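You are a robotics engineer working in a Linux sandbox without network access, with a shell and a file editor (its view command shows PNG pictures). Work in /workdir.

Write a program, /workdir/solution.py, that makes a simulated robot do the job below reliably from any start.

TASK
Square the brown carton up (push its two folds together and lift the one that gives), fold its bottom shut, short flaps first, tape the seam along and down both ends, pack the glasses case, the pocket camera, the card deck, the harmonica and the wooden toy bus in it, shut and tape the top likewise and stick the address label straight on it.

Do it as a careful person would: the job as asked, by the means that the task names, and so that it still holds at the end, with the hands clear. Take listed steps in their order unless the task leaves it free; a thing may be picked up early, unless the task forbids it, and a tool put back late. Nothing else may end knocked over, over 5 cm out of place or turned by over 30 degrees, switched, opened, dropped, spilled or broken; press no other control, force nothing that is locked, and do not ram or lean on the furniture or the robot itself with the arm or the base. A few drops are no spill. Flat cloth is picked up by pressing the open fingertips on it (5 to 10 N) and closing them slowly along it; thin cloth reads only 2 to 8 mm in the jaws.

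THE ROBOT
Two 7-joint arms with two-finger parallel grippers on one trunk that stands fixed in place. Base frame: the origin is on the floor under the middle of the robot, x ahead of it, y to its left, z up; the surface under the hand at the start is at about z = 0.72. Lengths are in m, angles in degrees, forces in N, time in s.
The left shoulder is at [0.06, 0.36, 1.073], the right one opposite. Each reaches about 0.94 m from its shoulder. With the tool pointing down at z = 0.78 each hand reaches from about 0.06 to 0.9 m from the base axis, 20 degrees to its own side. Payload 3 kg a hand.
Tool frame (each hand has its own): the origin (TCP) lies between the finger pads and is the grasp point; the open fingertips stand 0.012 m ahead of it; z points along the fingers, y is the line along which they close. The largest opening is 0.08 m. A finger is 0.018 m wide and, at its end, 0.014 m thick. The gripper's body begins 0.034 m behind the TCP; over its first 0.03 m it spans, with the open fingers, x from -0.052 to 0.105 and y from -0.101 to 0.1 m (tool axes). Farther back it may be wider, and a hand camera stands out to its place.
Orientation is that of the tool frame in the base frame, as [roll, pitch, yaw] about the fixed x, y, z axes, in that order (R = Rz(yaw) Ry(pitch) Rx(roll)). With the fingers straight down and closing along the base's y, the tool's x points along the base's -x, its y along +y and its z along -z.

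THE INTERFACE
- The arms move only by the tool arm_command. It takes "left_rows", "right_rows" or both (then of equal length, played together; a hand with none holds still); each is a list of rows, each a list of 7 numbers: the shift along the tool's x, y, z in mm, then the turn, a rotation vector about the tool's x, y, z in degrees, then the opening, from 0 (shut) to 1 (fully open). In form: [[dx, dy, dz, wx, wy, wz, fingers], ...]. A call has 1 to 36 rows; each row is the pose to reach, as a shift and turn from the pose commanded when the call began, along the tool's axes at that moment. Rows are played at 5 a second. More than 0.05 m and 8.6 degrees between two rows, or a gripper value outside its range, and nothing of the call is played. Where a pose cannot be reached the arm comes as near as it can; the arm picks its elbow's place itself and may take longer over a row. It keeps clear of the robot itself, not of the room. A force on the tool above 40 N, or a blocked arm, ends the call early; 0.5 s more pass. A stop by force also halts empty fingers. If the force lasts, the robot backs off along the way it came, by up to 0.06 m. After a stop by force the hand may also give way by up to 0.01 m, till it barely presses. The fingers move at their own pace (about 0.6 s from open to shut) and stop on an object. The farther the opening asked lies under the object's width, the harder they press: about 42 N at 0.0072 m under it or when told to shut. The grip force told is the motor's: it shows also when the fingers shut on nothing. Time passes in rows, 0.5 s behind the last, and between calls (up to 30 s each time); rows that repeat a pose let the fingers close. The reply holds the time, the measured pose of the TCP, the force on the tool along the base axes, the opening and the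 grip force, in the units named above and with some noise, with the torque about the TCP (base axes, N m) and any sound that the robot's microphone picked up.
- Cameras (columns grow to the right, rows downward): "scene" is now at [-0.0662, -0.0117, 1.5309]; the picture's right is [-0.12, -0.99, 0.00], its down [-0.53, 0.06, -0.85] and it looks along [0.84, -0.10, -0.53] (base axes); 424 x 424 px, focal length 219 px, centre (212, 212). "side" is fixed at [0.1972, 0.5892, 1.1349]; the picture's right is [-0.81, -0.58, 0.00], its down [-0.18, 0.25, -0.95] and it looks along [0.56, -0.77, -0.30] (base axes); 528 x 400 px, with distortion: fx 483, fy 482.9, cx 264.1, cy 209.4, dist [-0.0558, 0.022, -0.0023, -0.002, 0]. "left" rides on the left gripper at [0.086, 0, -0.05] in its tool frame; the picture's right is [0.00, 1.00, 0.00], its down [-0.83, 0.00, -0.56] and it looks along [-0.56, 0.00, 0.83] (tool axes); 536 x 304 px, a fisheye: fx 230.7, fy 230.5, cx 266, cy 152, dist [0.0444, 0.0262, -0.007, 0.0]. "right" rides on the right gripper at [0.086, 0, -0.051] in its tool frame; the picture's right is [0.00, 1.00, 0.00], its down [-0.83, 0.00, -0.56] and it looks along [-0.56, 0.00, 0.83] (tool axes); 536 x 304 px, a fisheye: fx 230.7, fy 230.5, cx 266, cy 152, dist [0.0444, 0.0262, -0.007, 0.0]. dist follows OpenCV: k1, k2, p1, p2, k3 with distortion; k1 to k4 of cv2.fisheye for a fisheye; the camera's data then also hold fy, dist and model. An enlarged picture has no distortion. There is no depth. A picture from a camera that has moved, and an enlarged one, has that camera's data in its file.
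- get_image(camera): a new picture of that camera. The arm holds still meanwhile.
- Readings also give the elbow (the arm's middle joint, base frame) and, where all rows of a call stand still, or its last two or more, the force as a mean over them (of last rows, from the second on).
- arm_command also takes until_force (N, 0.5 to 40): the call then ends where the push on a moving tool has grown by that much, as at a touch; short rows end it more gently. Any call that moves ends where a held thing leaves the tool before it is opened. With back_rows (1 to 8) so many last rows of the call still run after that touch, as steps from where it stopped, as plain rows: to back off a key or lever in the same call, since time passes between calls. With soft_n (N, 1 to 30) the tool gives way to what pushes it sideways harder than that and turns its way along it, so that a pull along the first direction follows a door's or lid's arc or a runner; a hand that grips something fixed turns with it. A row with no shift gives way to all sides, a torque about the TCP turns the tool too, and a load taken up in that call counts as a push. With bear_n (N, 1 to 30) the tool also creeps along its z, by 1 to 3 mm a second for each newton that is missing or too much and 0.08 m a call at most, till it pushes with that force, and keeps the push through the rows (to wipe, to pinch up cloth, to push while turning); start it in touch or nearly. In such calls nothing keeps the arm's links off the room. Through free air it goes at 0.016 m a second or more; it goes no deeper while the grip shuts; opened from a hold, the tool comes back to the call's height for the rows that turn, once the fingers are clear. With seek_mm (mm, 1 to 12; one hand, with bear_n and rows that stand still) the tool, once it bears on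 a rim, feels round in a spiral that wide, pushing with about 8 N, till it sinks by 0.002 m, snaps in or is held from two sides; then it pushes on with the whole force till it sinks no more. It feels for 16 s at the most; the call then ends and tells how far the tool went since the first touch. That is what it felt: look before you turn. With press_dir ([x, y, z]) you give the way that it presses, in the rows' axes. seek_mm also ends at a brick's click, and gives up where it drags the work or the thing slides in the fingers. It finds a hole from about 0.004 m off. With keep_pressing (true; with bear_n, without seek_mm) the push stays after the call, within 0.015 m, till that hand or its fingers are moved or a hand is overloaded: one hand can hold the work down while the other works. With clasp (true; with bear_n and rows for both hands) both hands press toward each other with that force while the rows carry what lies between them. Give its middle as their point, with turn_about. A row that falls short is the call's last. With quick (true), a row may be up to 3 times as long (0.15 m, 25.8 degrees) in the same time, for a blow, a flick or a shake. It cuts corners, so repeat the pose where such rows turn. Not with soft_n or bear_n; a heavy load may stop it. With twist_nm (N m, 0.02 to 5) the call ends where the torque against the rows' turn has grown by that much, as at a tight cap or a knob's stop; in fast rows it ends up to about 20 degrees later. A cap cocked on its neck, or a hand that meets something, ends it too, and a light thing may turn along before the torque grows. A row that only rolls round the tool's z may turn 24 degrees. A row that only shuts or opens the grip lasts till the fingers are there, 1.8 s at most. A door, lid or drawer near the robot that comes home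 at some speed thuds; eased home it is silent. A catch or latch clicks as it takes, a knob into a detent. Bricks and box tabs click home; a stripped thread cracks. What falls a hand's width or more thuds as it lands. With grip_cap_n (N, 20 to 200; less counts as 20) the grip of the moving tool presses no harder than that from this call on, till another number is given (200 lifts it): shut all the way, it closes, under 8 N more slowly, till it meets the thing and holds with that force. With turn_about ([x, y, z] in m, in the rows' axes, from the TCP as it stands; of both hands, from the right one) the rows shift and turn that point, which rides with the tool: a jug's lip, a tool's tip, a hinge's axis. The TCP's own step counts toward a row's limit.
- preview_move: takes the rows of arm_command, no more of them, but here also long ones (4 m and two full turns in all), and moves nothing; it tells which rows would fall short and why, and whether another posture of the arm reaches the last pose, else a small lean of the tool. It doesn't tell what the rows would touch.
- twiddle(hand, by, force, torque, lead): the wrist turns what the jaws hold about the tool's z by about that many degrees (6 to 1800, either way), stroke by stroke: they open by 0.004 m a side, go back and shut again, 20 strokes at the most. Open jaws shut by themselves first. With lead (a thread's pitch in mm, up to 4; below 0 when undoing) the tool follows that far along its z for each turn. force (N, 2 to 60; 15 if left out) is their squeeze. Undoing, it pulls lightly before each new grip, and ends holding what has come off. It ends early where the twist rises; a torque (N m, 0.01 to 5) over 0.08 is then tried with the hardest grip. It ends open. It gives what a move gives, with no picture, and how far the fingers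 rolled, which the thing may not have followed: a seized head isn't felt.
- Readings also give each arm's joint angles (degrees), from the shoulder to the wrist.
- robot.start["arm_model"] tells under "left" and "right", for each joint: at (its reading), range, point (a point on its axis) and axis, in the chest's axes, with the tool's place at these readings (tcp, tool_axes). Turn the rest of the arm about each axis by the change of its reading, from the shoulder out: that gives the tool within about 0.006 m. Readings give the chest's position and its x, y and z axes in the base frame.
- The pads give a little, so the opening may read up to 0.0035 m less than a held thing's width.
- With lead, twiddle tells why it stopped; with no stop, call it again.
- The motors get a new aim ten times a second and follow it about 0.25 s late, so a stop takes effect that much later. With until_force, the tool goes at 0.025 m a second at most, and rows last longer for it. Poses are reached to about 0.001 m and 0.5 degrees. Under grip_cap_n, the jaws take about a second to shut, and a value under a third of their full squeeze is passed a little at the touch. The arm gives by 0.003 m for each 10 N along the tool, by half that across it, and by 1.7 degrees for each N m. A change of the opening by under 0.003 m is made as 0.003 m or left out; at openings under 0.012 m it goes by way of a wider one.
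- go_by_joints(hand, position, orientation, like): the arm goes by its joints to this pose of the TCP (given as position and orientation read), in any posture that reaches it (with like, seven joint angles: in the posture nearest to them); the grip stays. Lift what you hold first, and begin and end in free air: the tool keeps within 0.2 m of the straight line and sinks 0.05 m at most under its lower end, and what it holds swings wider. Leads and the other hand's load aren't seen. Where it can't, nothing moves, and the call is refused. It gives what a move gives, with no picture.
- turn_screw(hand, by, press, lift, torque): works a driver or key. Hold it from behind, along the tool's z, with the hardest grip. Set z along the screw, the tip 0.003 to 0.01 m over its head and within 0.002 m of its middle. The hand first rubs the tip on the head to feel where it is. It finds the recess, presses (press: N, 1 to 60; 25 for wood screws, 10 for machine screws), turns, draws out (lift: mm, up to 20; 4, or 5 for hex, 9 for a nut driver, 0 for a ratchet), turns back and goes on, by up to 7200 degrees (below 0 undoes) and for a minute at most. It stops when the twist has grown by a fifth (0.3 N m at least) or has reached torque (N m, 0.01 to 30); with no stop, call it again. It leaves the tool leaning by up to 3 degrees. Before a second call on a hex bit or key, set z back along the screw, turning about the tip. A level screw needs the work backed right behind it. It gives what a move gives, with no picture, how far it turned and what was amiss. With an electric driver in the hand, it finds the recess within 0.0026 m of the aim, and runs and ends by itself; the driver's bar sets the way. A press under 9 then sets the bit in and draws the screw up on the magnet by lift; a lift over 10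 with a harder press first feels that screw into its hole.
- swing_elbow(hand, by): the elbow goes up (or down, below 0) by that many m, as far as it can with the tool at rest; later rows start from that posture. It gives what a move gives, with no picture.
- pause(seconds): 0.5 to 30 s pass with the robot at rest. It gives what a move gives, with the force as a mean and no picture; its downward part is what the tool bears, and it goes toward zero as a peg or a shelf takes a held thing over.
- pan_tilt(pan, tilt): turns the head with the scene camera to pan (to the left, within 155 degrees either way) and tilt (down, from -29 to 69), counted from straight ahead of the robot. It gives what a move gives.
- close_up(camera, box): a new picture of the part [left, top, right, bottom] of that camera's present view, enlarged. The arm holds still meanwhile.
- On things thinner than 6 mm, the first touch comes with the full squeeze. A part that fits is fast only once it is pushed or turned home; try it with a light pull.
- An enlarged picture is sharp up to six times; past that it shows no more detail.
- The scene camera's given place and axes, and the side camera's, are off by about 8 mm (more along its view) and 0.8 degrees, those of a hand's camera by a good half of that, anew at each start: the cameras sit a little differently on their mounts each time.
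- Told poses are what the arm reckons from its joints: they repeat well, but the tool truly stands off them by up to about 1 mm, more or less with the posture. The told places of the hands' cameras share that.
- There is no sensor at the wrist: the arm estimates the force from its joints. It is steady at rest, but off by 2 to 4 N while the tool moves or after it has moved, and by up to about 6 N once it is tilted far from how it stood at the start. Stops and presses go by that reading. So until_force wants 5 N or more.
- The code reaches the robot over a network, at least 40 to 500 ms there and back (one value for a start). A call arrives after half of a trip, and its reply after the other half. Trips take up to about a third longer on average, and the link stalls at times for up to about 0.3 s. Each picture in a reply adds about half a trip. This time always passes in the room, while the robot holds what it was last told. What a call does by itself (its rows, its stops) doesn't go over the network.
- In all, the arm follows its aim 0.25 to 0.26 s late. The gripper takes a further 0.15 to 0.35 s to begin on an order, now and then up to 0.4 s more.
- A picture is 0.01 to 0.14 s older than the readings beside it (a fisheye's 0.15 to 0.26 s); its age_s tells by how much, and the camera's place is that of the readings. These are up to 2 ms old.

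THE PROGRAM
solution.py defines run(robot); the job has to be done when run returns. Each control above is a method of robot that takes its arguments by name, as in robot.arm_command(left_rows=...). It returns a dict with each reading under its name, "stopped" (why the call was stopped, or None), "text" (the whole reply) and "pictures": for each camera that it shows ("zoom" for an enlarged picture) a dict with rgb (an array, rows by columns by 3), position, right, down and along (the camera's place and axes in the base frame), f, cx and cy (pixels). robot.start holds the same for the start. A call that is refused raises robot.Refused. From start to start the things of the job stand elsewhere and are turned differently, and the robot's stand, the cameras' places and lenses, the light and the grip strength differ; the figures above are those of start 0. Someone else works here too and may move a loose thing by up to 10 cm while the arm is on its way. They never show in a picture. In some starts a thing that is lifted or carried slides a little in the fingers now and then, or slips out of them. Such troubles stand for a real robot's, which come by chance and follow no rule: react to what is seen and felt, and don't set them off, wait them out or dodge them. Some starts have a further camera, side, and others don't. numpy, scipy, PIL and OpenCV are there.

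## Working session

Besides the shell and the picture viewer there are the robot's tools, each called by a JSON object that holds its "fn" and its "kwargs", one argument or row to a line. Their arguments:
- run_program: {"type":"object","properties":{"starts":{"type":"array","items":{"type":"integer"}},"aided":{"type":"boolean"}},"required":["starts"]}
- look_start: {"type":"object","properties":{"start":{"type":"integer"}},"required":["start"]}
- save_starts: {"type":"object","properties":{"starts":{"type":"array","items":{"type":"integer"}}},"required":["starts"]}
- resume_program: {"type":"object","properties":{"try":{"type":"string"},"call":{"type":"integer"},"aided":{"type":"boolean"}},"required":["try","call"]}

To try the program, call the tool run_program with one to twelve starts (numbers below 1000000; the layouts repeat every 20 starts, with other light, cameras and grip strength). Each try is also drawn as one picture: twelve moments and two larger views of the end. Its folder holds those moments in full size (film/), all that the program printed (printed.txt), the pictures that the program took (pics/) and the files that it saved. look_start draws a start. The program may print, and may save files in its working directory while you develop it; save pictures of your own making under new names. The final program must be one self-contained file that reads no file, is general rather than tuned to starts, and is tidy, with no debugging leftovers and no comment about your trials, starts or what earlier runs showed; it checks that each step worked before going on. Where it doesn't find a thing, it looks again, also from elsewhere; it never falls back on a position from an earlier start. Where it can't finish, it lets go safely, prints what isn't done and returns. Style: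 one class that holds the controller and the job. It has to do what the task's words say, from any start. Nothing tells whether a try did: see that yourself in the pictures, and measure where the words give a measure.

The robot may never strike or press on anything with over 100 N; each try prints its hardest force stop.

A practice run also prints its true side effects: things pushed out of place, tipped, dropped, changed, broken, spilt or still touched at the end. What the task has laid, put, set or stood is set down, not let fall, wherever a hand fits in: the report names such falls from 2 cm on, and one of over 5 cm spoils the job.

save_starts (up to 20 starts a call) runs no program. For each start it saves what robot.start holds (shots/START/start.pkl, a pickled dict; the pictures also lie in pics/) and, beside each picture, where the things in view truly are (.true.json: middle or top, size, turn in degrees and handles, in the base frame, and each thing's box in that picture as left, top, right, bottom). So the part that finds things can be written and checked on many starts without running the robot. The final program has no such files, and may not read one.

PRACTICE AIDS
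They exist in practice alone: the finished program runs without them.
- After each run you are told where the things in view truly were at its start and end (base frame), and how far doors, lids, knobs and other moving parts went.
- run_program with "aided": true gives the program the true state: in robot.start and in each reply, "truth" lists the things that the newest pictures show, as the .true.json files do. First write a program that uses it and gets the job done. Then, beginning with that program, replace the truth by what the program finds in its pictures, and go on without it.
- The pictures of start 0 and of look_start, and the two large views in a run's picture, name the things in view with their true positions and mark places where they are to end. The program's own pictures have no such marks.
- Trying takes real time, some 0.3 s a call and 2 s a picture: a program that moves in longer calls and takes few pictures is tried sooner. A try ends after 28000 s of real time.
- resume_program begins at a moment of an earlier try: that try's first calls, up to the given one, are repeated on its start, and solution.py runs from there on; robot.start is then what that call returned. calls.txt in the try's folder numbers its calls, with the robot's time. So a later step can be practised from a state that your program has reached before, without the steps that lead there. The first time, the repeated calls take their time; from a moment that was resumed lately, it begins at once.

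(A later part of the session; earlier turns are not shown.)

```bash
cd /workdir; cat w/src/c_vision.py
```

```text
# ------------------------------------------------------------------------------------------ vision

def make_view(camera, picture):
    """A picture with its camera's data, and how green each pixel is."""
    rgb = picture["rgb"].astype(np.float32)
    smooth = cv2.GaussianBlur(rgb, (0, 0), 0.8)
    green = (smooth[..., 1] - smooth[..., [0, 2]].max(-1)) / (smooth[..., 1] + 12)
    level = np.median(green[green > 0.08]) if np.mean(green > 0.08) > 0.01 else 0.2
    return dict(camera=camera, rgb=rgb, green=np.clip(green / level * 1.6 - 0.2, 0, 1).astype(np.float32),
                eye=np.array(picture["position"], float),
                axes=np.column_stack([picture["right"], picture["down"], picture["along"]]),
                focal=np.array([picture["f"], picture.get("fy", picture["f"])]),
                centre=np.array([picture["cx"], picture["cy"]]) - 0.5,
                dist=picture["dist"] if picture.get("model") == "fisheye" else None, blind=[])


def corrected(view, error):
    """The view with its camera shifted and turned along its own axes."""
    turn = Rotation.from_rotvec(error[3:], degrees=True).as_matrix()
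    return dict(view, eye=view["eye"] + view["axes"] @ error[:3], axes=view["axes"] @ turn)


def project(view, points):
    ray = (points - view["eye"]) @ view["axes"]
    if view["dist"] is None:
        return view["centre"] + view["focal"] * ray[..., :2] / np.maximum(ray[..., 2:], 1e-3)
    radius = np.linalg.norm(ray[..., :2], axis=-1, keepdims=True) + 1e-12
    angle = np.minimum(np.arctan2(radius, ray[..., 2:]), 1.6)
    bent = angle * (1 + sum(k * angle ** (2 * i + 2) for i, k in enumerate(view["dist"])))
    return view["centre"] + view["focal"] * ray[..., :2] * bent / radius


def in_picture(view, pixels, margin=0):
    height, width = view["green"].shape
    inside = np.all((pixels >= margin) & (pixels <= [width - 1 - margin, height - 1 - margin]), -1)
    if view["dist"] is not None:
        inside &= np.linalg.norm(pixels - view["centre"], axis=-1) < 1.1 * view["focal"][0]
    return inside


def lookup(image, pixels):
    pixels = pixels.astype(np.float32)
    return cv2.remap(image, pixels[..., 0], pixels[..., 1], cv2.INTER_LINEAR, borderMode=cv2.BORDER_REPLICATE)


def corners_of(bodies):
    return np.vstack([solid.reshape(-1, 3) for body in bodies for solid in body])


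def outline(view, bodies, others=(), spacing=0.005):
    """Points on the visible outlines of bodies, each of which is a list of solids of one colour.

    A point is given by two indices into the stacked corners, its fraction of the way between them, the
    outward direction across the line of sight, and the number of its body.
    """
    eye, found, first = view["eye"], [], 0
    solids = [(number, solid) for number, body in enumerate(bodies) for solid in body]
    for number, solid in solids:
        n = solid.shape[1]
        normals, offsets = faces(solid)
        front = normals @ eye > offsets
        for k in range(n):
            j = (k + 1) % n
            for a, b, f, g in ((k, j, k, n), (n + k, n + j, k, n + 1), (j, n + j, k, j)):
                if front[f] != front[g]:
                    found.append((first + a, first + b, number, *(normals[f] + normals[g])))
        first += 2 * n
    found = np.array(found)
    corners, ends = corners_of(bodies), found[:, :2].astype(int)
    counts = (np.linalg.norm(corners[ends[:, 1]] - corners[ends[:, 0]], axis=1) / spacing + 0.25).astype(int)
    fraction = np.concatenate([(np.arange(c) + 0.5) / max(c, 1) for c in counts])[:, None]
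    found, ends = np.repeat(found, counts, 0), np.repeat(ends, counts, 0)
    run = corners[ends[:, 1]] - corners[ends[:, 0]]
    points = corners[ends[:, 0]] + run * fraction
    sight = unit(points - eye)
    out = unit(np.cross(run, sight))
    out *= np.sign(np.sum(out * found[:, 3:], 1))[:, None]
    keep = in_picture(view, project(view, points), 4)
    for number, solid in solids + [(-1, solid) for solid in [*others, *view["blind"]]]:
        depth = np.where(found[:, 2:3] == number, 0.012, -0.012)
        for beside in (0.0005, 0.004):
            keep &= ~hides(solid, eye, points + out * beside + sight * depth)
    return dict(ends=ends[keep], fraction=fraction[keep], points=points[keep], out=out[keep],
                along=unit(run[keep]), body=found[keep, 2].astype(int))


def edge_strength(view, line, offsets):
    """Colour contrast and the rise in green, outward across outline points, at offsets in pixels."""
    pixels = project(view, line["points"])
    along = unit(project(view, line["points"] + line["along"] * 1e-4) - pixels)
    normal = along[:, ::-1] * [1, -1]
    gain = np.sum((project(view, line["points"] + line["out"] * 1e-4) - pixels) * normal, 1) / 1e-4
    normal *= np.sign(gain)[:, None]
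    track = pixels[:, None] + normal[:, None] * offsets[:, None]

    def sample(image, shift):
        return sum(lookup(image, track + (normal * shift + along * s)[:, None]) for s in (-1.2, 0, 1.2)) / 3

    inner, outer = sample(view["rgb"], -0.9), sample(view["rgb"], 0.9)
    contrast = np.linalg.norm(outer - inner, axis=-1) / (np.linalg.norm(outer + inner, axis=-1) / 2 + 100)
    return pixels, normal, np.abs(gain), contrast, sample(view["green"], 2.5) - sample(view["green"], -2.5)


def match(view, line, reach, polarity, plain):
    """The likeliest edge within reach of each outline point, with a weight for it."""
    distance = np.linalg.norm(line["points"] - view["eye"], axis=1)
    span = np.maximum(reach * view["focal"][0] / distance, 2.0)
    offsets = np.arange(-np.ceil(span.max()) - 1, np.ceil(span.max()) + 1.1, 0.5)
    pixels, normal, gain, contrast, rise = edge_strength(view, line, offsets)
    trust = np.clip(rise * polarity[:, None], 0, 1) + plain
    peak = (contrast >= np.roll(contrast, 1, 1)) & (contrast > np.roll(contrast, -1, 1))
    score = np.sqrt(contrast) * trust * peak * np.clip(1 - 0.6 * (offsets / span[:, None]) ** 2, 0, 1)
    score[np.abs(offsets) > span[:, None]] = 0
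    rows, best = np.arange(len(pixels)), np.clip(score.argmax(1), 1, len(offsets) - 2)
    before, here, after = (contrast[rows, best + k] for k in (-1, 0, 1))
    offset = offsets[best] + np.clip(0.25 * (before - after) / (before - 2 * here + after - 1e-9), -0.5, 0.5)
    weight = (score[rows, best] > 0) * np.minimum(trust[rows, best], 1) * np.clip(here / 0.08 - 0.25, 0, 1)
    return dict(line, normal=normal, target=pixels + normal * offset[:, None], weight=weight, gain=gain)


def fit(views, model, guess, spread, reaches, others=(), plain=0.0, lens=None, inside_green=0):
    """Move the model's parameters till its outlines lie on edges in the views.

    spread tells how far each parameter may be off, reaches how far edges are sought in each round,
    plain what an edge counts that has no green behind it. lens(values, view) gives a view whose camera
    depends on the parameters. The first inside_green bodies are green themselves. Returns the values
    and the length of outline, as a share of the visible one, that met an edge.
    """
    guess, spread = np.array(guess, float), np.array(spread, float)
    lens = lens or (lambda values, view: view)
    values, share = guess.copy(), 0.0
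    for reach in reaches:
        bodies, matches = model(values), []
        for view in views:
            line = outline(lens(values, view), bodies, others)
            if len(line["points"]):
                polarity = np.where(line["body"] < inside_green, -1, 1)
                matches.append((view, match(lens(values, view), line, reach, polarity, plain)))
        if not matches:
            return values, 0.0
        weight = np.concatenate([m["weight"] for _, m in matches])
        gain = np.concatenate([m["gain"] for _, m in matches])

        def misses(trial):
            corners, found = corners_of(model(trial)), []
            for view, m in matches:
                points = corners[m["ends"][:, 0]] * (1 - m["fraction"]) + corners[m["ends"][:, 1]] * m["fraction"]
                found.append(np.sum((project(lens(trial, view), points) - m["target"]) * m["normal"], 1))
            return np.concatenate(found)

        miss = misses(values)
        slopes = np.column_stack([(misses(values + step) - miss) / 0.01 for step in np.diag(spread * 0.01)])
        scale, change = np.maximum(reach * gain / 3, 0.6), np.zeros(len(guess))
        for _ in range(8):
            trust = 0.3 * weight / (1 + ((miss + slopes @ change) / scale) ** 2) ** 2 / scale ** 2
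            normal = slopes.T @ (slopes * trust[:, None]) + np.eye(len(guess))
            change = np.linalg.solve(normal, -slopes.T @ (trust * miss) - (values - guess) / spread)
        values = values + change * spread
        close = np.abs(miss + slopes @ change) < np.maximum(0.002 * gain, 1.0)
        share = float(np.mean(close * (weight > 0.15)))
    return values, share


def plan_of(views, centre, reach, z, layers, cell, others=()):
    """Layers of each view laid onto a level grid; not a number where the view doesn't show the place."""
    xs, ys = (np.arange(c - r, c + r, cell) for c, r in zip(centre[:2], np.broadcast_to(reach, 2)))
    grid = np.stack([*np.meshgrid(xs, ys, indexing="ij"), np.full((len(xs), len(ys)), z)], -1)
    plans = []
    for view in views:
        pixels = project(view, grid)
        seen = in_picture(view, pixels)
        for solid in [*view["blind"], *others]:
            seen[seen] = ~hides(solid, view["eye"], grid[seen])
        plans.append([np.where(seen, lookup(layer, pixels), np.nan) for layer in layers(view)])
    return grid, np.array(plans)


def mean_plan(*arguments):
    grid, plans = plan_of(*arguments)
    return grid, np.nansum(plans, 0) / np.maximum(np.sum(~np.isnan(plans), 0), 1)


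def best_place(grid, inside, around, length, width, angles, rim=0.012, disc=(0, 0, 0)):
    """The place and angle of a shape with the most of inside under it and of around about it, and its score.

    The shape is a rectangle, with a disc (x, y, radius) joined to it.
    """
    cell = grid[1, 0, 0] - grid[0, 0, 0]
    half = int((max(np.hypot(length, width) / 2, np.hypot(*disc[:2]) + disc[2]) + 1.5 * rim) / cell) + 1
    x, y = np.mgrid[-half:half + 1, -half:half + 1] * cell
    best = (-np.inf,)
    for angle in angles:
        u, v = x * cos(angle) + y * sin(angle), y * cos(angle) - x * sin(angle)
        beyond = np.minimum(np.maximum(np.abs(u) - length / 2, np.abs(v) - width / 2),
                            np.hypot(u - disc[0], v - disc[1]) - disc[2])
        score = sum(cv2.filter2D(layer.astype(np.float32), -1, (mask / mask.sum()).astype(np.float32),
                                 borderType=cv2.BORDER_CONSTANT)
                    for layer, mask in ((inside, (beyond < 0) * (1 + 3.0 * (beyond > -rim))),
                                        (around, (beyond > 0) & (beyond < rim))))
        k = np.unravel_index(score.argmax(), score.shape)
        best = max(best, (float(score[k]), grid[k][0], grid[k][1], angle))
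    return np.array(best[1:]), best[0]


def colour_layer(view, colour):
    """How well each pixel has a colour, from 0 to 1."""
    plain = {"green": view["green"], "not green": 1 - view["green"], "light": view["rgb"].min(-1) / 255}
    if colour in plain:
        return plain[colour]
    rgb = cv2.GaussianBlur(view["rgb"], (0, 0), 1.0)
    red, green, blue = rgb.transpose(2, 0, 1)
    top = rgb.max(-1) + 12
    excess = {"red": (red - np.maximum(green, blue) - np.maximum(green - blue, 0) / 2) / top - 0.14,
              "blue": (blue - np.maximum(red, green)) / top - 0.1,
              "yellow": (np.minimum(red, green) - blue - np.abs(red - green)) / top - 0.08,
              "grey": 0.32 - (rgb.max(-1) - rgb.min(-1)) / top,
              "dark": 0.65 - top / 267}[colour]
    return np.clip(excess / 0.16, 0, 1) * (1 - view["green"])


def find_board(views, z):
    """The work board's x, y, direction, depth and length, or None."""
    grid, (green,) = mean_plan(views, (0.75, 0.0), (0.45, 1.0), z,
                               lambda view: [view["green"] * view["rgb"][..., 1]], 0.005)
    mask = cv2.morphologyEx((green > max(0.4 * np.percentile(green, 97), 30)).astype(np.uint8), cv2.MORPH_OPEN,
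                            np.ones((3, 3)))
    count, labels, stats, _ = cv2.connectedComponentsWithStats(cv2.dilate(mask, np.ones((13, 13))))
    if count < 2:
        return None
    points = grid[(labels == 1 + stats[1:, cv2.CC_STAT_AREA].argmax()) & (mask > 0)]
    (x, y), sides, angle = cv2.minAreaRect(points[:, :2].astype(np.float32))
    return np.array([x, y, wrap(angle + 90 * (sides[0] > sides[1])), *sorted(sides)]) if max(sides) > 0.6 else None


def calibrate(views, board, floor):
    """Fit the board, the flat carton and the cameras' errors together.

    Returns the board's values and height, the carton's values, the errors and the share that agrees.
    """
    grid, (green,) = mean_plan(views, board, (0.25, 0.5), floor + 0.008, lambda view: [view["green"]], 0.004)
    flat, _ = best_place(grid, 1 - green, green, 2 * (CREASE_LONG + FLAP), 2 * (HALF_LONG + HALF_SHORT),
                         board[2] + np.arange(-30, 31, 3))

    def model(values):
        return [placed([block(values[3], values[4], -0.009, 0)], at(values, values[5]), rz(values[2])),
                carton_body("lying", [*values[6:9], 2.0], values[5])]

    def errors(values):
        return dict(zip(CAMERAS, values[9:].reshape(3, 6)))

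    spread = np.r_[0.02, 0.02, 2, 0.02, 0.02, 0.02, 0.02, 0.02, 3, np.repeat([0.005, 0.5, 0.005, 0.5, 0.012, 0.8], 3)]
    values, share = fit(views, model, np.r_[board, floor + 0.005, flat, np.zeros(18)], spread,
                        (0.025, 0.018, 0.012, 0.008, 0.005, 0.003, 0.002), inside_green=1,
                        lens=lambda values, view: corrected(view, errors(values)[view["camera"]]))
    return values[:5], values[5], np.r_[values[6:9], 2.0, np.zeros(4)], errors(values), share


def find_thing(views, name, centre, reach, floor, others):
    """The place (x, y, direction) of one of the goods, the gun or the label near a centre, or None."""
    def plan(z, *colours):
        return mean_plan(views, centre, reach, floor + z, lambda view: [colour_layer(view, c) for c in colours],
                         0.003, others)

    if name == "tape gun":
        grid, (red,) = plan(0.05, "red")
        handle, score = best_place(grid, 1.6 * red, -1.6 * red, 0.125, 0.024, range(-180, 180, 5),
                                   disc=(0.123, 0.0273, 0.038))
        guess, plain = np.r_[handle[:2] + 0.0395 * heading(handle[2])[:2], handle[2]], 0.4
    elif name == "label":
        grid, (dark, grey, light) = plan(LABEL_HEIGHT, "dark", "grey", "light")
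        guess, score = best_place(grid, grey + 2 * light - 1, grey * dark - 2 * light, LABEL_LENGTH, LABEL_WIDTH,
                                  range(-40, 41, 4))
        plain = 1.0
    else:
        length, width, height = GOODS[name]["size"]
        grid, (green, other, colour) = plan(height * 0.85, "green", "not green", GOODS[name]["colour"])
        guess, score = best_place(grid, colour + other - green - 1, green - colour, length, width, range(0, 180, 6))
        plain = 0.3
    place, share = fit(views, lambda values: thing_bodies(name, values, floor), guess, (0.01, 0.01, 5),
                       (0.01, 0.006, 0.004, 0.0025), others, plain)
    return place if share * score > 0.6 else None


def flap_angles(views, form, values, floor, others):
    """For each upper flap in turn, the angle at which its free edges show best and no board shows through it."""
    values, angles, steps = values.copy(), np.arange(-70.0, 101, 2), np.linspace(0.05, 0.95, 10)
    spots = np.array([(s, 1) for s in np.linspace(0.03, 0.97, 20)] + [(e, s) for e in (0, 1) for s in steps[3:]]
                     + list(product(steps[1::2], (0.55, 0.85))))
    edge = np.arange(len(spots)) < 34
    for flap in (0, 2, 1, 3):
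        if flap % 2 and values[[4, 6]].min() > 60:
            values[4 + flap] = 90
            continue
        solids = carton_body(form, values, floor)
        rings = np.mean(placed([flap_solid(values[3], flap, 1, angle) for angle in angles],
                               at(values, floor + MIDDLE[form]), rz(values[2])), 1)
        run, reach = rings[:, 1:2] - rings[:, :1], rings[:, 3:] - rings[:, :1]
        points = rings[:, :1] + run * spots[:, :1] + reach * spots[:, 1:]
        along = unit(np.where(spots[:, 1:] == 1, run, reach)).reshape(-1, 3)
        points, score = points.reshape(-1, 3), -np.minimum(np.abs(angles - values[4 + flap]) / 8, 3)
        for view in views:
            sight = unit(points - view["eye"])
            seen = in_picture(view, project(view, points), 4)
            for solid in solids[:3 * flap + 1] + solids[3 * flap + 2:] + [*others, *view["blind"]]:
                seen &= ~hides(solid, view["eye"], points - sight * 0.004)
            line = dict(points=points, along=along, out=unit(np.cross(along, sight)))
            offsets = np.linspace(-1, 1, 7) * 0.003 * view["focal"][0] / np.linalg.norm(points[0] - view["eye"])
            pixels, _, _, contrast, _ = edge_strength(view, line, offsets)
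            sharp = np.clip(contrast * (1 - 0.4 * np.linspace(-1, 1, 7) ** 2) / 0.08, 0, 1).max(1) - 0.55
            green = lookup(view["green"], pixels[None])[0]
            score += (seen * np.where(np.tile(edge, len(angles)), sharp, -2 * green)).reshape(len(angles), -1).sum(1)
        values[4 + flap] = angles[score.argmax()]
    return values


def fit_carton(views, form, guess, floor, others):
    """The carton's values (see carton_body) near a guess, and how much of its outline agrees with the views."""
    def model(values):
        return [carton_body(form, values, floor)]

    def refine(values):
        return fit(views, model, values, (0.01, 0.01, 3, 3, 3, 3, 3, 3), (0.006, 0.004, 0.003), others, 0.3)

    rough, _ = fit(views, model, guess, (0.02, 0.02, 5, 4, 2, 2, 2, 2), (0.02, 0.012, 0.007), others, 0.15)
    if form == "lying":
        return refine(rough)
    kept, sought = refine(rough), refine(flap_angles(views, form, rough, floor, others))
    return sought if sought[1] > kept[1] + 0.01 else kept


def footprint(views, form, guess, reach, floor):
    """The guess, moved to where the carton hides the board."""
    grid, plans = plan_of(views, guess, reach, floor + 0.004, lambda view: [view["green"]], 0.004)
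    free = np.nan_to_num(plans[:, 0]).max(0)
    if form == "lying":
        size = 2 * (CREASE_LONG + FLAP), 2 * (HALF_LONG + HALF_SHORT * max(cos(guess[3]), 0) ** 3 + CARD)
    else:
        size = 2 * (HALF_LONG + CARD), 2 * (HALF_SHORT + CARD)
    place, _ = best_place(grid, -2 * free, free, *size, guess[2] + np.arange(-87, 90, 3), 0.016)
    return np.r_[place, guess[3:]]


def patch(view, image, centre, u, v):
    """The mean of a view's image over a patch that spans u and v either way from its centre."""
    steps = np.linspace(-1, 1, 9)[:, None]
    return lookup(image, project(view, centre + steps[:, None] * u + steps * v)).mean((0, 1))


def stripe(view, centre, along, across):
    """By what part the colour about a point of the seam stands out from that on both sides of it."""
    left, first, second, right = (np.log(patch(view, view["rgb"], centre + across * aside, along * 0.006,
                                               across * 0.005) + 3) for aside in (-0.04, -0.011, 0.011, 0.04))
    steps = np.array([first - left, second - right])
    return float(np.maximum(steps.min(0), -steps.max(0)).max())
```

```bash
cd /workdir; sed -n 1,470p w/src/d_job.py
```

```text
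# --------------------------------------------------------------------------------------------- job

class CartonJob:
    """Drives both arms through the job and looks at the work before and after each step."""

    def __init__(self, robot):
        self.robot, self.reading, self.sounds = robot, robot.start, []
        self.pose = {hand: self.measured(hand) for hand in HANDS}
        self.camera_error = {camera: np.zeros(6) for camera in CAMERAS}
        self.scene = self.board = self.carton = self.last_seen = self.load = self.gun_home = None
        self.floor, self.form, self.places, self.packed, self.stopped_grasps = 0.72, "lying", {}, [], []
        self.taped = self.labelled = False
        self.gun_slide, self.far_skew, self.roller = 0.0, 0.0, np.zeros(4)

    def steps(self):
        return [("find the work", self.survey),
                ("square the carton up", self.square_up),
                ("stand it bottom up", self.stand_up),
                ("fold the short bottom flaps", self.fold_short_flaps),
                ("turn it for taping", lambda: self.turn_to(TAPE_PLACE)),
                ("fold the long bottom flaps", self.fold_long_flaps),
                ("tape the bottom", self.tape_seam),
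                ("set it upright", self.turn_over),
                ("spread its long flaps", self.spread_long_flaps),
                ("turn it for packing", lambda: self.turn_to(PACK_PLACE)),
                *[("pack the " + name, lambda name=name: self.pack(name)) for name in GOODS],
                ("fold the short top flaps", self.fold_short_flaps),
                ("turn it for taping", lambda: self.turn_to(TAPE_PLACE)),
                ("fold the long top flaps", self.fold_long_flaps),
                ("tape the top", self.tape_seam),
                ("stick the label on", self.stick_label),
                ("take the hands away", self.park)]

    def run(self):
        steps = self.steps()
        for number, (_, step) in enumerate(steps):
            try:
                step()
            except (RuntimeError, self.robot.Refused) as trouble:
                print("Gave up (%s). Not done: %s." % (trouble, "; ".join(name for name, _ in steps[number:])))
                self.back_off()
                return
        print("The carton is packed, taped and labelled.")

    def until(self, done, act, look=None, tries=3):
        """Act and look till the work is done; an attempt that meets trouble is broken off."""
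        reason = "it didn't work"
        for _ in range(tries):
            if done():
                return
            try:
                act()
            except RuntimeError as trouble:
                reason = trouble
                print("Trying again:", trouble)
                self.back_off()
            (look or self.see_carton)()
        if not done():
            raise RuntimeError(reason)

    # Motion. A pose is the TCP's position, the tool's axes and the opening from 0 to 1.

    def measured(self, hand):
        turn = Rotation.from_euler("xyz", self.reading[hand + "_orientation"], degrees=True).as_matrix()
        return np.array(self.reading[hand + "_position"], float), turn, min(1.0, self.gap(hand) / 0.08)

    def gap(self, hand):
        return self.reading[hand + "_finger_gap"]

    def force(self, hand):
        return np.array(self.reading[hand + "_contact_force"], float)

    def wait(self, seconds=0.5):
        self.reading = self.robot.pause(seconds=seconds)

    def move(self, left=None, right=None, step=0.04, turn=8.0, **options):
        """Run one hand or both together to a pose or through a list of poses, by so much a row at most."""
        tables = {hand: np.array([np.r_[p, split_turn(hand, axes), opening] for p, axes, opening in
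                                  [self.pose[hand], *(keys if isinstance(keys, list) else [keys])]])
                  for hand, keys in zip(HANDS, (left, right)) if keys is not None}
        change = np.diff(np.array(list(tables.values())), axis=1)
        counts = np.maximum(np.linalg.norm(change[..., :3], axis=-1) / step,
                            (np.linalg.norm(change[..., 3:6], axis=-1) + np.abs(change[..., 6])) / turn).max(0)
        counts = np.maximum(np.ceil(counts - 1e-6), 1).astype(int)
        paths = {hand: [(row[:3], join_turn(row[3:7]), end[7]) for start, end, n in zip(table, table[1:], counts)
                        for row in np.linspace(start, end, n + 1)[1:]] for hand, table in tables.items()}
        for first in range(0, counts.sum(), 36):
            self.play({hand: path[first:first + 36] for hand, path in paths.items()}, options)

    def play(self, paths, options):
        """One arm command. Raises RuntimeError where it is stopped or falls short."""
        rows = {}
        for hand, path in paths.items():
            origin, axes, _ = self.pose[hand]
            rows[hand + "_rows"] = [np.r_[(p - origin) @ axes * 1000, Rotation.from_matrix(axes.T @ turn).as_rotvec(
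                degrees=True), opening].tolist() for p, turn, opening in path]
        self.reading = self.robot.arm_command(**rows, **options)
        lines = self.reading["text"].split("\n")
        self.sounds += [word.strip(",.;") for line in lines if line.startswith("heard") for word in line.split()]
        trouble = self.reading["stopped"] or next((line for line in lines if "short by" in line), None)
        for hand, path in paths.items():
            self.pose[hand] = (*self.measured(hand)[:2], path[0][2]) if trouble else path[-1]
        if trouble:
            raise RuntimeError(trouble)

    def move_together(self, pairs, **options):
        """Run both hands through a list of pairs of poses."""
        self.move([pair[0] for pair in pairs], [pair[1] for pair in pairs], **options)

    def move_hand(self, hand, keys, **options):
        self.move(**{hand: keys}, **options)

    def shift(self, hand, by, **options):
        self.move_hand(hand, moved(self.pose[hand], by), **options)

    def set_fingers(self, hand, opening, rows=4, **options):
        self.move_hand(hand, [moved(self.pose[hand], opening=opening)] * rows, **options)

    def lower(self, hand, pose, slack=0.012):
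        """Set a load down: go slowly toward a pose, and stop a little short of it if the load is borne there."""
        try:
            self.move_hand(hand, pose, step=0.005, until_force=7)
        except RuntimeError:
            if np.linalg.norm(self.pose[hand][0] - pose[0]) > slack:
                raise

    def raise_elbow(self, hand):
        """The elbows drift aside as the arms work; on top they keep the forearms clear of the flaps."""
        joints = np.array(self.reading[hand + "_joint angles"], float)
        if abs(joints[2]) > 10:
            position, turn, _ = self.pose[hand]
            like = joints + joints[2] * np.array([cos(joints[1]), 0, -1, 0, sin(joints[1]), 0, 0])
            self.reading = self.robot.go_by_joints(hand=hand, position=position.tolist(), like=like.tolist(),
                                                   orientation=Rotation.from_matrix(turn).as_euler("xyz", True).tolist())

    def bear_down(self, hand, pose, force):
        """Press down with a force, from a pose that about touches; returns how far under it the hand ends."""
        self.move_hand(hand, moved(pose, UP * 0.008), step=0.01)
        free, depth = self.force(hand)[2], 0.001
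        for _ in range(7):
            self.move_hand(hand, moved(pose, UP * -depth), step=0.003)
            missing = force + free - self.force(hand)[2]
            if abs(missing) < 1.5:
                break
            depth += np.clip(missing / 2300, -0.004, 0.004)
        return (pose[0] - self.pose[hand][0])[2]

    def settle(self):
        """Come to rest in free air, and make sure that the hands are where they are thought to be."""
        self.wait()
        for hand in HANDS:
            (position, turn, opening), (found, found_turn, _) = self.pose[hand], self.measured(hand)
            twist = np.degrees(Rotation.from_matrix(turn.T @ found_turn).magnitude())
            if np.linalg.norm(self.force(hand)) < 8 and (np.linalg.norm(found - position) > 0.003 or twist > 1.5):
                self.pose[hand] = found, found_turn, opening

    def raised(self, hand, height):
        """The hand's pose, lifted to a height if it is lower."""
        return within_reach(hand, moved(self.pose[hand], UP * max(height - self.pose[hand][0][2], 0)))

    def parked(self, hand):
        return np.array([0.54, -0.18 + 0.46 * SIDE[hand], 1.1]), rz(-30 * SIDE[hand]) @ DOWN, 1.0

    def park(self):
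        self.move(*map(self.parked, HANDS))

    def take(self, hand, name, pose, width, grip):
        """Go down to a grasp, shut the fingers, lift, and feel whether the thing is in them."""
        self.move_hand(hand, moved(pose, UP * 0.055))
        self.stopped_grasps.append(pose)
        self.move_hand(hand, pose, step=0.01, until_force=10)
        self.stopped_grasps.pop()
        self.set_fingers(hand, 0.0, 7, grip_cap_n=grip)
        self.load = hand, name, self.places.pop(name), pose
        self.shift(hand, UP * 0.06, step=0.012)
        if abs(self.gap(hand) - width) > 0.012:
            raise RuntimeError("no proper hold on the " + name)

    def set_down(self, hand, name, place, pose):
        """Set the load down at a place, coming from well above unless the hand is over it already."""
        if np.linalg.norm(self.pose[hand][0][:2] - pose[0][:2]) > 0.02:
            self.move_hand(hand, [within_reach(hand, moved(pose, UP * 0.24, 0.0)), moved(pose, UP * 0.1, 0.0)])
        self.move_hand(hand, moved(pose, UP * 0.03, 0.0), step=0.015)
        self.lower(hand, moved(pose, UP * 0.001, 0.0), 0.025)
        self.set_fingers(hand, pose[2])
        self.load, self.places[name] = None, place
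        self.shift(hand, UP * 0.08)

    def back_off(self):
        """Put a load back where it was taken; ease the fingers open, draw each hand back and lift it."""
        for hand in HANDS:
            with suppress(RuntimeError, self.robot.Refused):
                self.wait()
                if self.load and self.load[0] == hand and self.gap(hand) > 0.008:
                    if np.linalg.norm(self.pose[hand][0][:2] - self.load[3][0][:2]) > 0.02:
                        rise = np.clip(self.floor + 0.4 - self.pose[hand][0][2], 0.1, 0.2)
                        self.move_hand(hand, within_reach(hand, moved(self.pose[hand], UP * rise, 0.0)), step=0.02)
                        self.raise_elbow(hand)
                    self.set_down(*self.load)
            for stage in range(3):
                position, turn, opening = self.pose[hand]
                target = [(position, turn, min(1.0, self.gap(hand) / 0.08 + 0.12)),
                          (position - turn[:, 2] * 0.04, turn, opening),
                          (at(position, max(position[2], self.carton_top() + 0.06)), turn, opening)][stage]
                with suppress(RuntimeError, self.robot.Refused):
                    self.move_hand(hand, [target] * 3, step=0.02)
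        self.load = None

    # Looking.

    def look(self, camera, centre=None, size=None):
        """A calibrated view, without the hands; the scene camera's is enlarged to a size about a centre."""
        if centre is None:
            picture = self.robot.get_image(camera=camera)["pictures"][camera]
        else:
            half = size / 2 * self.scene["focal"][0] / np.linalg.norm(centre - self.scene["eye"])
            box = np.clip(np.tile(project(self.scene, centre), 2) + [-half, -half, half, half], 0,
                          min(self.scene["green"].shape))
            picture = self.robot.close_up(camera=camera, box=[int(v) for v in box])["pictures"]["zoom"]
        view = corrected(make_view(camera, picture), self.camera_error[camera])
        for hand in HANDS:
            position, turn, opening = self.measured(hand)
            view["blind"] += placed(hand_solids(opening)[:3 if hand == camera else None], position, turn)
            if camera == "scene":
                elbow = np.array(self.reading[hand + "_elbow"])
                forearm = stretch(hand, position, turn)[1] - elbow
                view["blind"] += placed([block(0.15, 0.15, -0.05, 0.45, bevel=0.04)], elbow, frame(forearm, UP))
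        return view

    def survey(self):
        """Find the board, calibrate the cameras on it and on the flat carton, and find the other things."""
        self.move(*[(at(self.pose[hand][0], 1.08), self.pose[hand][1], 1.0) for hand in HANDS])
        self.move(*[moved(self.parked(hand), [0, 0.08 * SIDE[hand], -0.05]) for hand in HANDS])
        for pan in (-14, 15, -45):
            self.reading = self.robot.pan_tilt(pan=pan, tilt=42)
            self.wait()
            self.scene = self.look("scene")
            views = [self.look("scene", at(0.76 * heading(pan), self.floor), 1.25)]
            self.board = find_board(views, self.floor)
            if self.board is not None:
                break
        else:
            raise RuntimeError("no work board in sight")
        for aside in (0.0, 0.06):
            views += self.look_around(HANDS, aside)
            if self.study(views):
                return
        raise RuntimeError("no flat carton on the board")

    def look_around(self, hands, aside):
        """Views of the whole board from the hands, which keep so much farther from its middle."""
        views = []
        for x, left, right, z, yaw, tilt in ((0.66, 0.31, -0.24, 1.0, 0, 12), (0.72, 0.33, -0.29, 0.99, -80, 5),
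                                             (0.65, 0.31, -0.27, 0.94, 0, 32), (0.69, 0.25, -0.25, 0.98, 75, 18)):
            self.move(**{hand: (np.array([x - aside, self.board[1] + y + aside * SIDE[hand], z + aside]),
                                grasp_turn(yaw * SIDE[hand], tilt), 1.0)
                         for hand, y in zip(HANDS, (left, right)) if hand in hands})
            self.settle()
            views += [self.look(hand) for hand in hands]
        return views

    def study(self, views):
        """Calibrate on the board and the flat carton, and find the other things; returns whether that fitted."""
        board, floor, carton, errors, share = calibrate(views, self.board, self.floor)
        if share > 0.5:
            self.board, self.floor, self.carton, self.camera_error = board, floor, carton, errors
            self.last_seen = self.form, carton.copy()
            self.take_stock([corrected(view, errors[view["camera"]]) for view in views[1:]])
        return share > 0.5

    def take_stock(self, views):
        """Find whatever isn't packed yet, anywhere on the board; returns the names of what was found."""
        earlier, self.places = self.places, {}
        found = [name for name in THINGS if name not in self.packed and self.find(name, views, self.board, (0.28, 0.56))]
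        self.places = {**earlier, **self.places}
        return found

    def find(self, name, views, centre, reach):
        place = find_thing(views, name, centre, reach, self.floor, self.carton_solids() + self.obstacles(name))
        if place is not None:
            self.places[name] = place
        return place is not None

    def search(self, name):
        """Look for a thing all over the board with the free hands, then from other places; returns whether it's there."""
        hands = [hand for hand in HANDS if self.force(hand)[2] < 8]
        for aside in (0.0, 0.06):
            self.move(**{hand: self.raised(hand, self.floor + 0.27) for hand in hands})
            if name in self.take_stock(self.look_around(hands, aside)):
                return True
        return False

    def place_of(self, name):
        if name not in self.places and not self.search(name):
            raise RuntimeError("the %s is not in sight" % name)
        return self.places[name]

    def approach(self, hand, name, lookout, grasp, distance):
        """Look for a thing from above, then from just before its grasp, till both looks agree."""
        for _ in range(4):
            self.move_hand(hand, within_reach(hand, lookout(self.place_of(name))))
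            self.wait()
            above = self.look(hand)
            if self.find(name, [above], self.places[name], 0.22):
                place = self.places[name]
                for other in [other for other in self.places if other not in (name, "label")]:
                    if np.linalg.norm(self.places[other][:2] - place[:2]) < 0.22:
                        self.find(other, [above], self.places[other], 0.19)
                pose = grasp()
                self.move_hand(hand, moved(pose, (UP - pose[1][:, 2]) * distance / 2))
                self.wait()
                close = self.look(hand)
                if self.find(name, [close], place, 0.22):
                    if (np.linalg.norm(self.places[name][:2] - place[:2]) < 0.015
                            and self.find(name, [above, close], place, 0.14)):
                        return
                    continue
            del self.places[name]
        raise RuntimeError("the %s is not where it was seen" % name)

    def obstacles(self, but=None):
        return [solid for name, place in self.places.items() if name != but for solid in obstacle(name, place, self.floor)]

    def carton_solids(self):
        return carton_body(self.form, self.carton, self.floor)

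    def carton_top(self):
        return self.floor + (2 * WALL_SHORT if self.form == "lying" else MIDDLE[self.form] + CREASE_LONG + FLAP)

    def crease(self, height=CREASE_LONG):
        """The point over the carton's middle that is level with its upper creases."""
        return at(self.carton, self.floor + MIDDLE[self.form] + height)

    def viewpoint(self, hand, farther=0.0):
        offset = np.array([-0.02 - farther, (0.17 + farther) * SIDE[hand], 0.1 + farther])
        return at(self.carton, self.carton_top()) + offset, rz((400 * farther - 90) * SIDE[hand]) @ DOWN, 1.0

    def see_carton(self):
        """Look at the carton with both hands and the head, and bring its form and values up to date."""
        for farther in (0.0, 0.07):
            self.move(*[within_reach(hand, self.viewpoint(hand, farther)) for hand in HANDS])
            for hand in HANDS:
                self.raise_elbow(hand)
            self.settle()
            views = [self.look(hand) for hand in HANDS]
            views.append(self.look("scene", at(self.carton, self.floor + 0.1), 0.56 + 3 * farther))
            if self.judge_carton(views):
                return views
        raise RuntimeError("the carton can't be made out")

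    def judge_carton(self, views):
        """Fit the carton as it is expected, else wherever it hides the board; returns whether it was found."""
        others, form = self.obstacles(), self.form
        values, share = fit_carton(views, form, self.carton, self.floor, others)
        guesses = [(self.form, self.carton), self.last_seen]
        if self.last_seen[0] == "lying":
            guesses += [("lying", np.r_[self.last_seen[1][:3], corner, 0, 0, 0, 0]) for corner in (2, *range(12, 100, 14))]
        for other, guess in guesses:
            if share < 0.72:
                trial, better = fit_carton(views, other, footprint(views, other, guess, 0.34, self.floor), self.floor, others)
                if better > share + (0.02 if other == form else 0.1):
                    form, values, share = other, trial, better
        if share > 0.52:
            self.form, self.carton, self.last_seen = form, values, (form, values.copy())
        return share > 0.52

    def near(self, place, distance=0.025, angle=7):
        return np.linalg.norm(self.carton[:2] - place[:2]) < distance and abs(wrap(self.carton[2] - place[2])) < angle

    def face(self, direction):
        """Of the two ways along the carton, reckon with the one nearer to a direction."""
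        if cos(self.carton[2] - direction) < 0:
            self.carton[4:] = np.roll(self.carton[4:], 2)
        self.carton[2] = wrap(self.carton[2], direction)
        return heading(self.carton[2]), heading(self.carton[2] + 90)

    # Squaring up and turning over.

    def square_up(self):
        self.see_carton()
        self.until(lambda: self.carton[3] > 78, self.push_folds)

    def push_folds(self):
        """Push the two folds together, lift the right one, and bend the walls past square for a while."""
        corner, axes = self.carton[3], rz(self.carton[2])
        table = np.array([(2, 31, 0, 0, 0, 0), (5, 28, 0, 0, 0, 0), (10, 22, 1, 0, 0, 0), (17, 18, 2, 0, 0, 3),
                          (25, 14, 3, 0.008, 0, 8), (35, 11, 3, 0.025, 0, 16), (45, 10, 3, 0.045, 8, 25),
                          (55, 10, 3, 0.065, 16, 33), (65, 11, 3, 0.085, 25, 40), (75, 12, 3, 0.095, 32, 44),
                          (86, 12, 3, 0.095, 35, 45)])
        first = [np.interp(corner, table[:, 0], column) for column in table.T]
        fold = at(self.carton, 0) + axes @ [-0.037, HALF_LONG + HALF_SHORT * cos(corner) + first[3], 0]

        def fingers(angle, push, lift, slide, left_lean, right_lean):
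            """Both shut hands at a corner angle, with a push along the short wall and a lift across it."""
            force = np.array([0, push * cos(angle) + lift * sin(angle), lift * cos(angle) - push * sin(angle)])
            left_turn, right_turn = rx(-left_lean) @ rz(-90) @ DOWN, rx(-right_lean) @ rz(90) @ DOWN
            stop = force[1] * np.interp(angle, [25, 35, 86], [1, 0.6, 0.3]) / 1800
            left = np.array([0, 0.009 + 0.004 * sin(2 * left_lean) - stop,
                             0.012 * cos(left_lean) + 0.009 * sin(left_lean) + np.interp(angle, [25, 50], [0.002, 0.006])])
            right = (np.array([0, -2 * (HALF_LONG + HALF_SHORT * cos(angle)), CARD + 2 * HALF_SHORT * sin(angle)])
                     + right_turn @ [0.009 + 0.003 * sin(min(angle, 90)), 0, -0.0045] + force / [1800, 1800, 3000])
            return [(at(fold, self.floor) + axes @ (p - [0, slide, 0]), axes @ turn, 0.0)
                    for p, turn in ((left, left_turn), (right, right_turn))]

        def beside():
            return [moved(pose, axes @ [0, 0.011 * SIDE[hand], 0])
                    for hand, pose in zip(HANDS, fingers(corner, 0, 0, *first[3:]))]

        self.move(*[moved(pose, UP * 0.05) for pose in beside()])
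        self.move(*[moved(pose, UP * 0.003) for pose in beside()], step=0.01, until_force=12)
        if corner < 5:
            self.move(*[[moved(pose, UP * -0.005)] * 3 for pose in beside()], step=0.002)
            self.touch_floor()
        self.move(*beside())
        self.move(*fingers(*first), step=0.0025)
        rest = table[table[:, 0] > corner + 1]
        self.move_together([fingers(*row) for row in tween([first, *rest], 36 * len(rest) // 10)])
        self.move(right=[fingers(angle, 13, 3, *table[-1, 3:])[1] for angle in (88, 90, 92)])
        self.move(left=[moved(self.pose["left"], by) for by in ([0, 0.025, 0.02], [0, 0.04, 0.06], [0, 0.2, 0.18])])
        self.move(right=[fingers(angle, np.interp(angle, [92, 100, 120, 135], [13, 11, 6, 2]), 3, *table[-1, 3:])[1]
                         for angle in range(93, 136, 2)])
        self.wait(30)
        self.move(right=[fingers(angle, 0, 0, *table[-1, 3:])[1] for angle in range(130, 79, -5)])
        self.shift("right", [0, -0.03, 0.04])
        self.carton[:2], self.carton[3] = (fold + axes @ [0.037, -table[-1, 3] - HALF_LONG, 0])[:2], 88

    def touch_floor(self):
        """Take the board's height from the fingertips that are pressed on it."""
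        felt = [self.measured(hand)[0][2] - 0.012 for hand in HANDS if self.force(hand)[2] > 4]
        if felt:
            self.floor = float(np.mean(felt))

    def roll(self, direction, half, height, angles, place, form):
        """Clasp the carton between the open hands, roll it about the line between them and set it down."""
        def clasp(centre, direction, angle, standoff):
            slope, poses = 12 * np.clip(cos(angle) / cos(45), -1, 1), []
            spoke = about(heading(direction), angle) @ -UP
            for hand in HANDS:
                inward = -SIDE[hand] * heading(direction)
                reach = half + standoff + 0.012 * cos(slope) + 0.009 * sin(slope)
                poses.append((centre - inward * reach, frame(inward * cos(slope) + spoke * sin(slope),
                                                             inward * sin(slope) - spoke * cos(slope)), 0.9))
            return poses

        first, last = angles
        start, lifted, squeeze = at(self.carton, self.floor + height), self.floor + 0.191, -0.0065
        middle = HALF_SHORT + CARD if self.form == "lying" else MIDDLE[self.form]
        final = wrap(place[2], 90, 90)
        end = at(place, self.floor + MIDDLE[form] + 0.001) + about(heading(final), last - first) @ UP * (height - middle)
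        self.move_together([clasp(at(start, lifted + 0.08), direction, max(first, -90), 0.06),
                            clasp(at(start, lifted + 0.01), direction, first, 0.04)])
        self.move(*clasp(start, direction, first, 0.02), step=0.02)
        self.move(*clasp(start, direction, first, squeeze), step=0.004)
        self.wait()
        if min(self.force(hand) @ heading(direction) * SIDE[hand] for hand in HANDS) < 4:
            raise RuntimeError("the carton is not between the hands")
        self.move(*clasp(at(start, lifted), direction, first, squeeze), step=0.02)
        self.move_together([clasp(at(row, lifted), *row[2:], squeeze) for row in tween(
            [(*start[:2], direction, first), (*end[:2], final, last)], (last - first) // 6)], turn=8.5)
        self.move(*clasp(end + UP * 0.007, final, last, squeeze), step=0.02)
        self.move(*clasp(end, final, last, squeeze), step=0.002)
        self.move(*clasp(end, final, last, 0.02), step=0.006)
        self.form, self.carton = form, np.r_[place, self.carton[3], 0, 0, 0, 0]
        self.move(*clasp(at(end, self.carton_top() + 0.04), final, last, 0.06))

    def stand_up(self):
        self.until(lambda: self.form == "inverted",
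                   lambda: self.roll(self.carton[2] + 90, WALL_LONG + CARD / 2, 0.111, (-45, 45), FOLD_PLACE, "inverted"))
```

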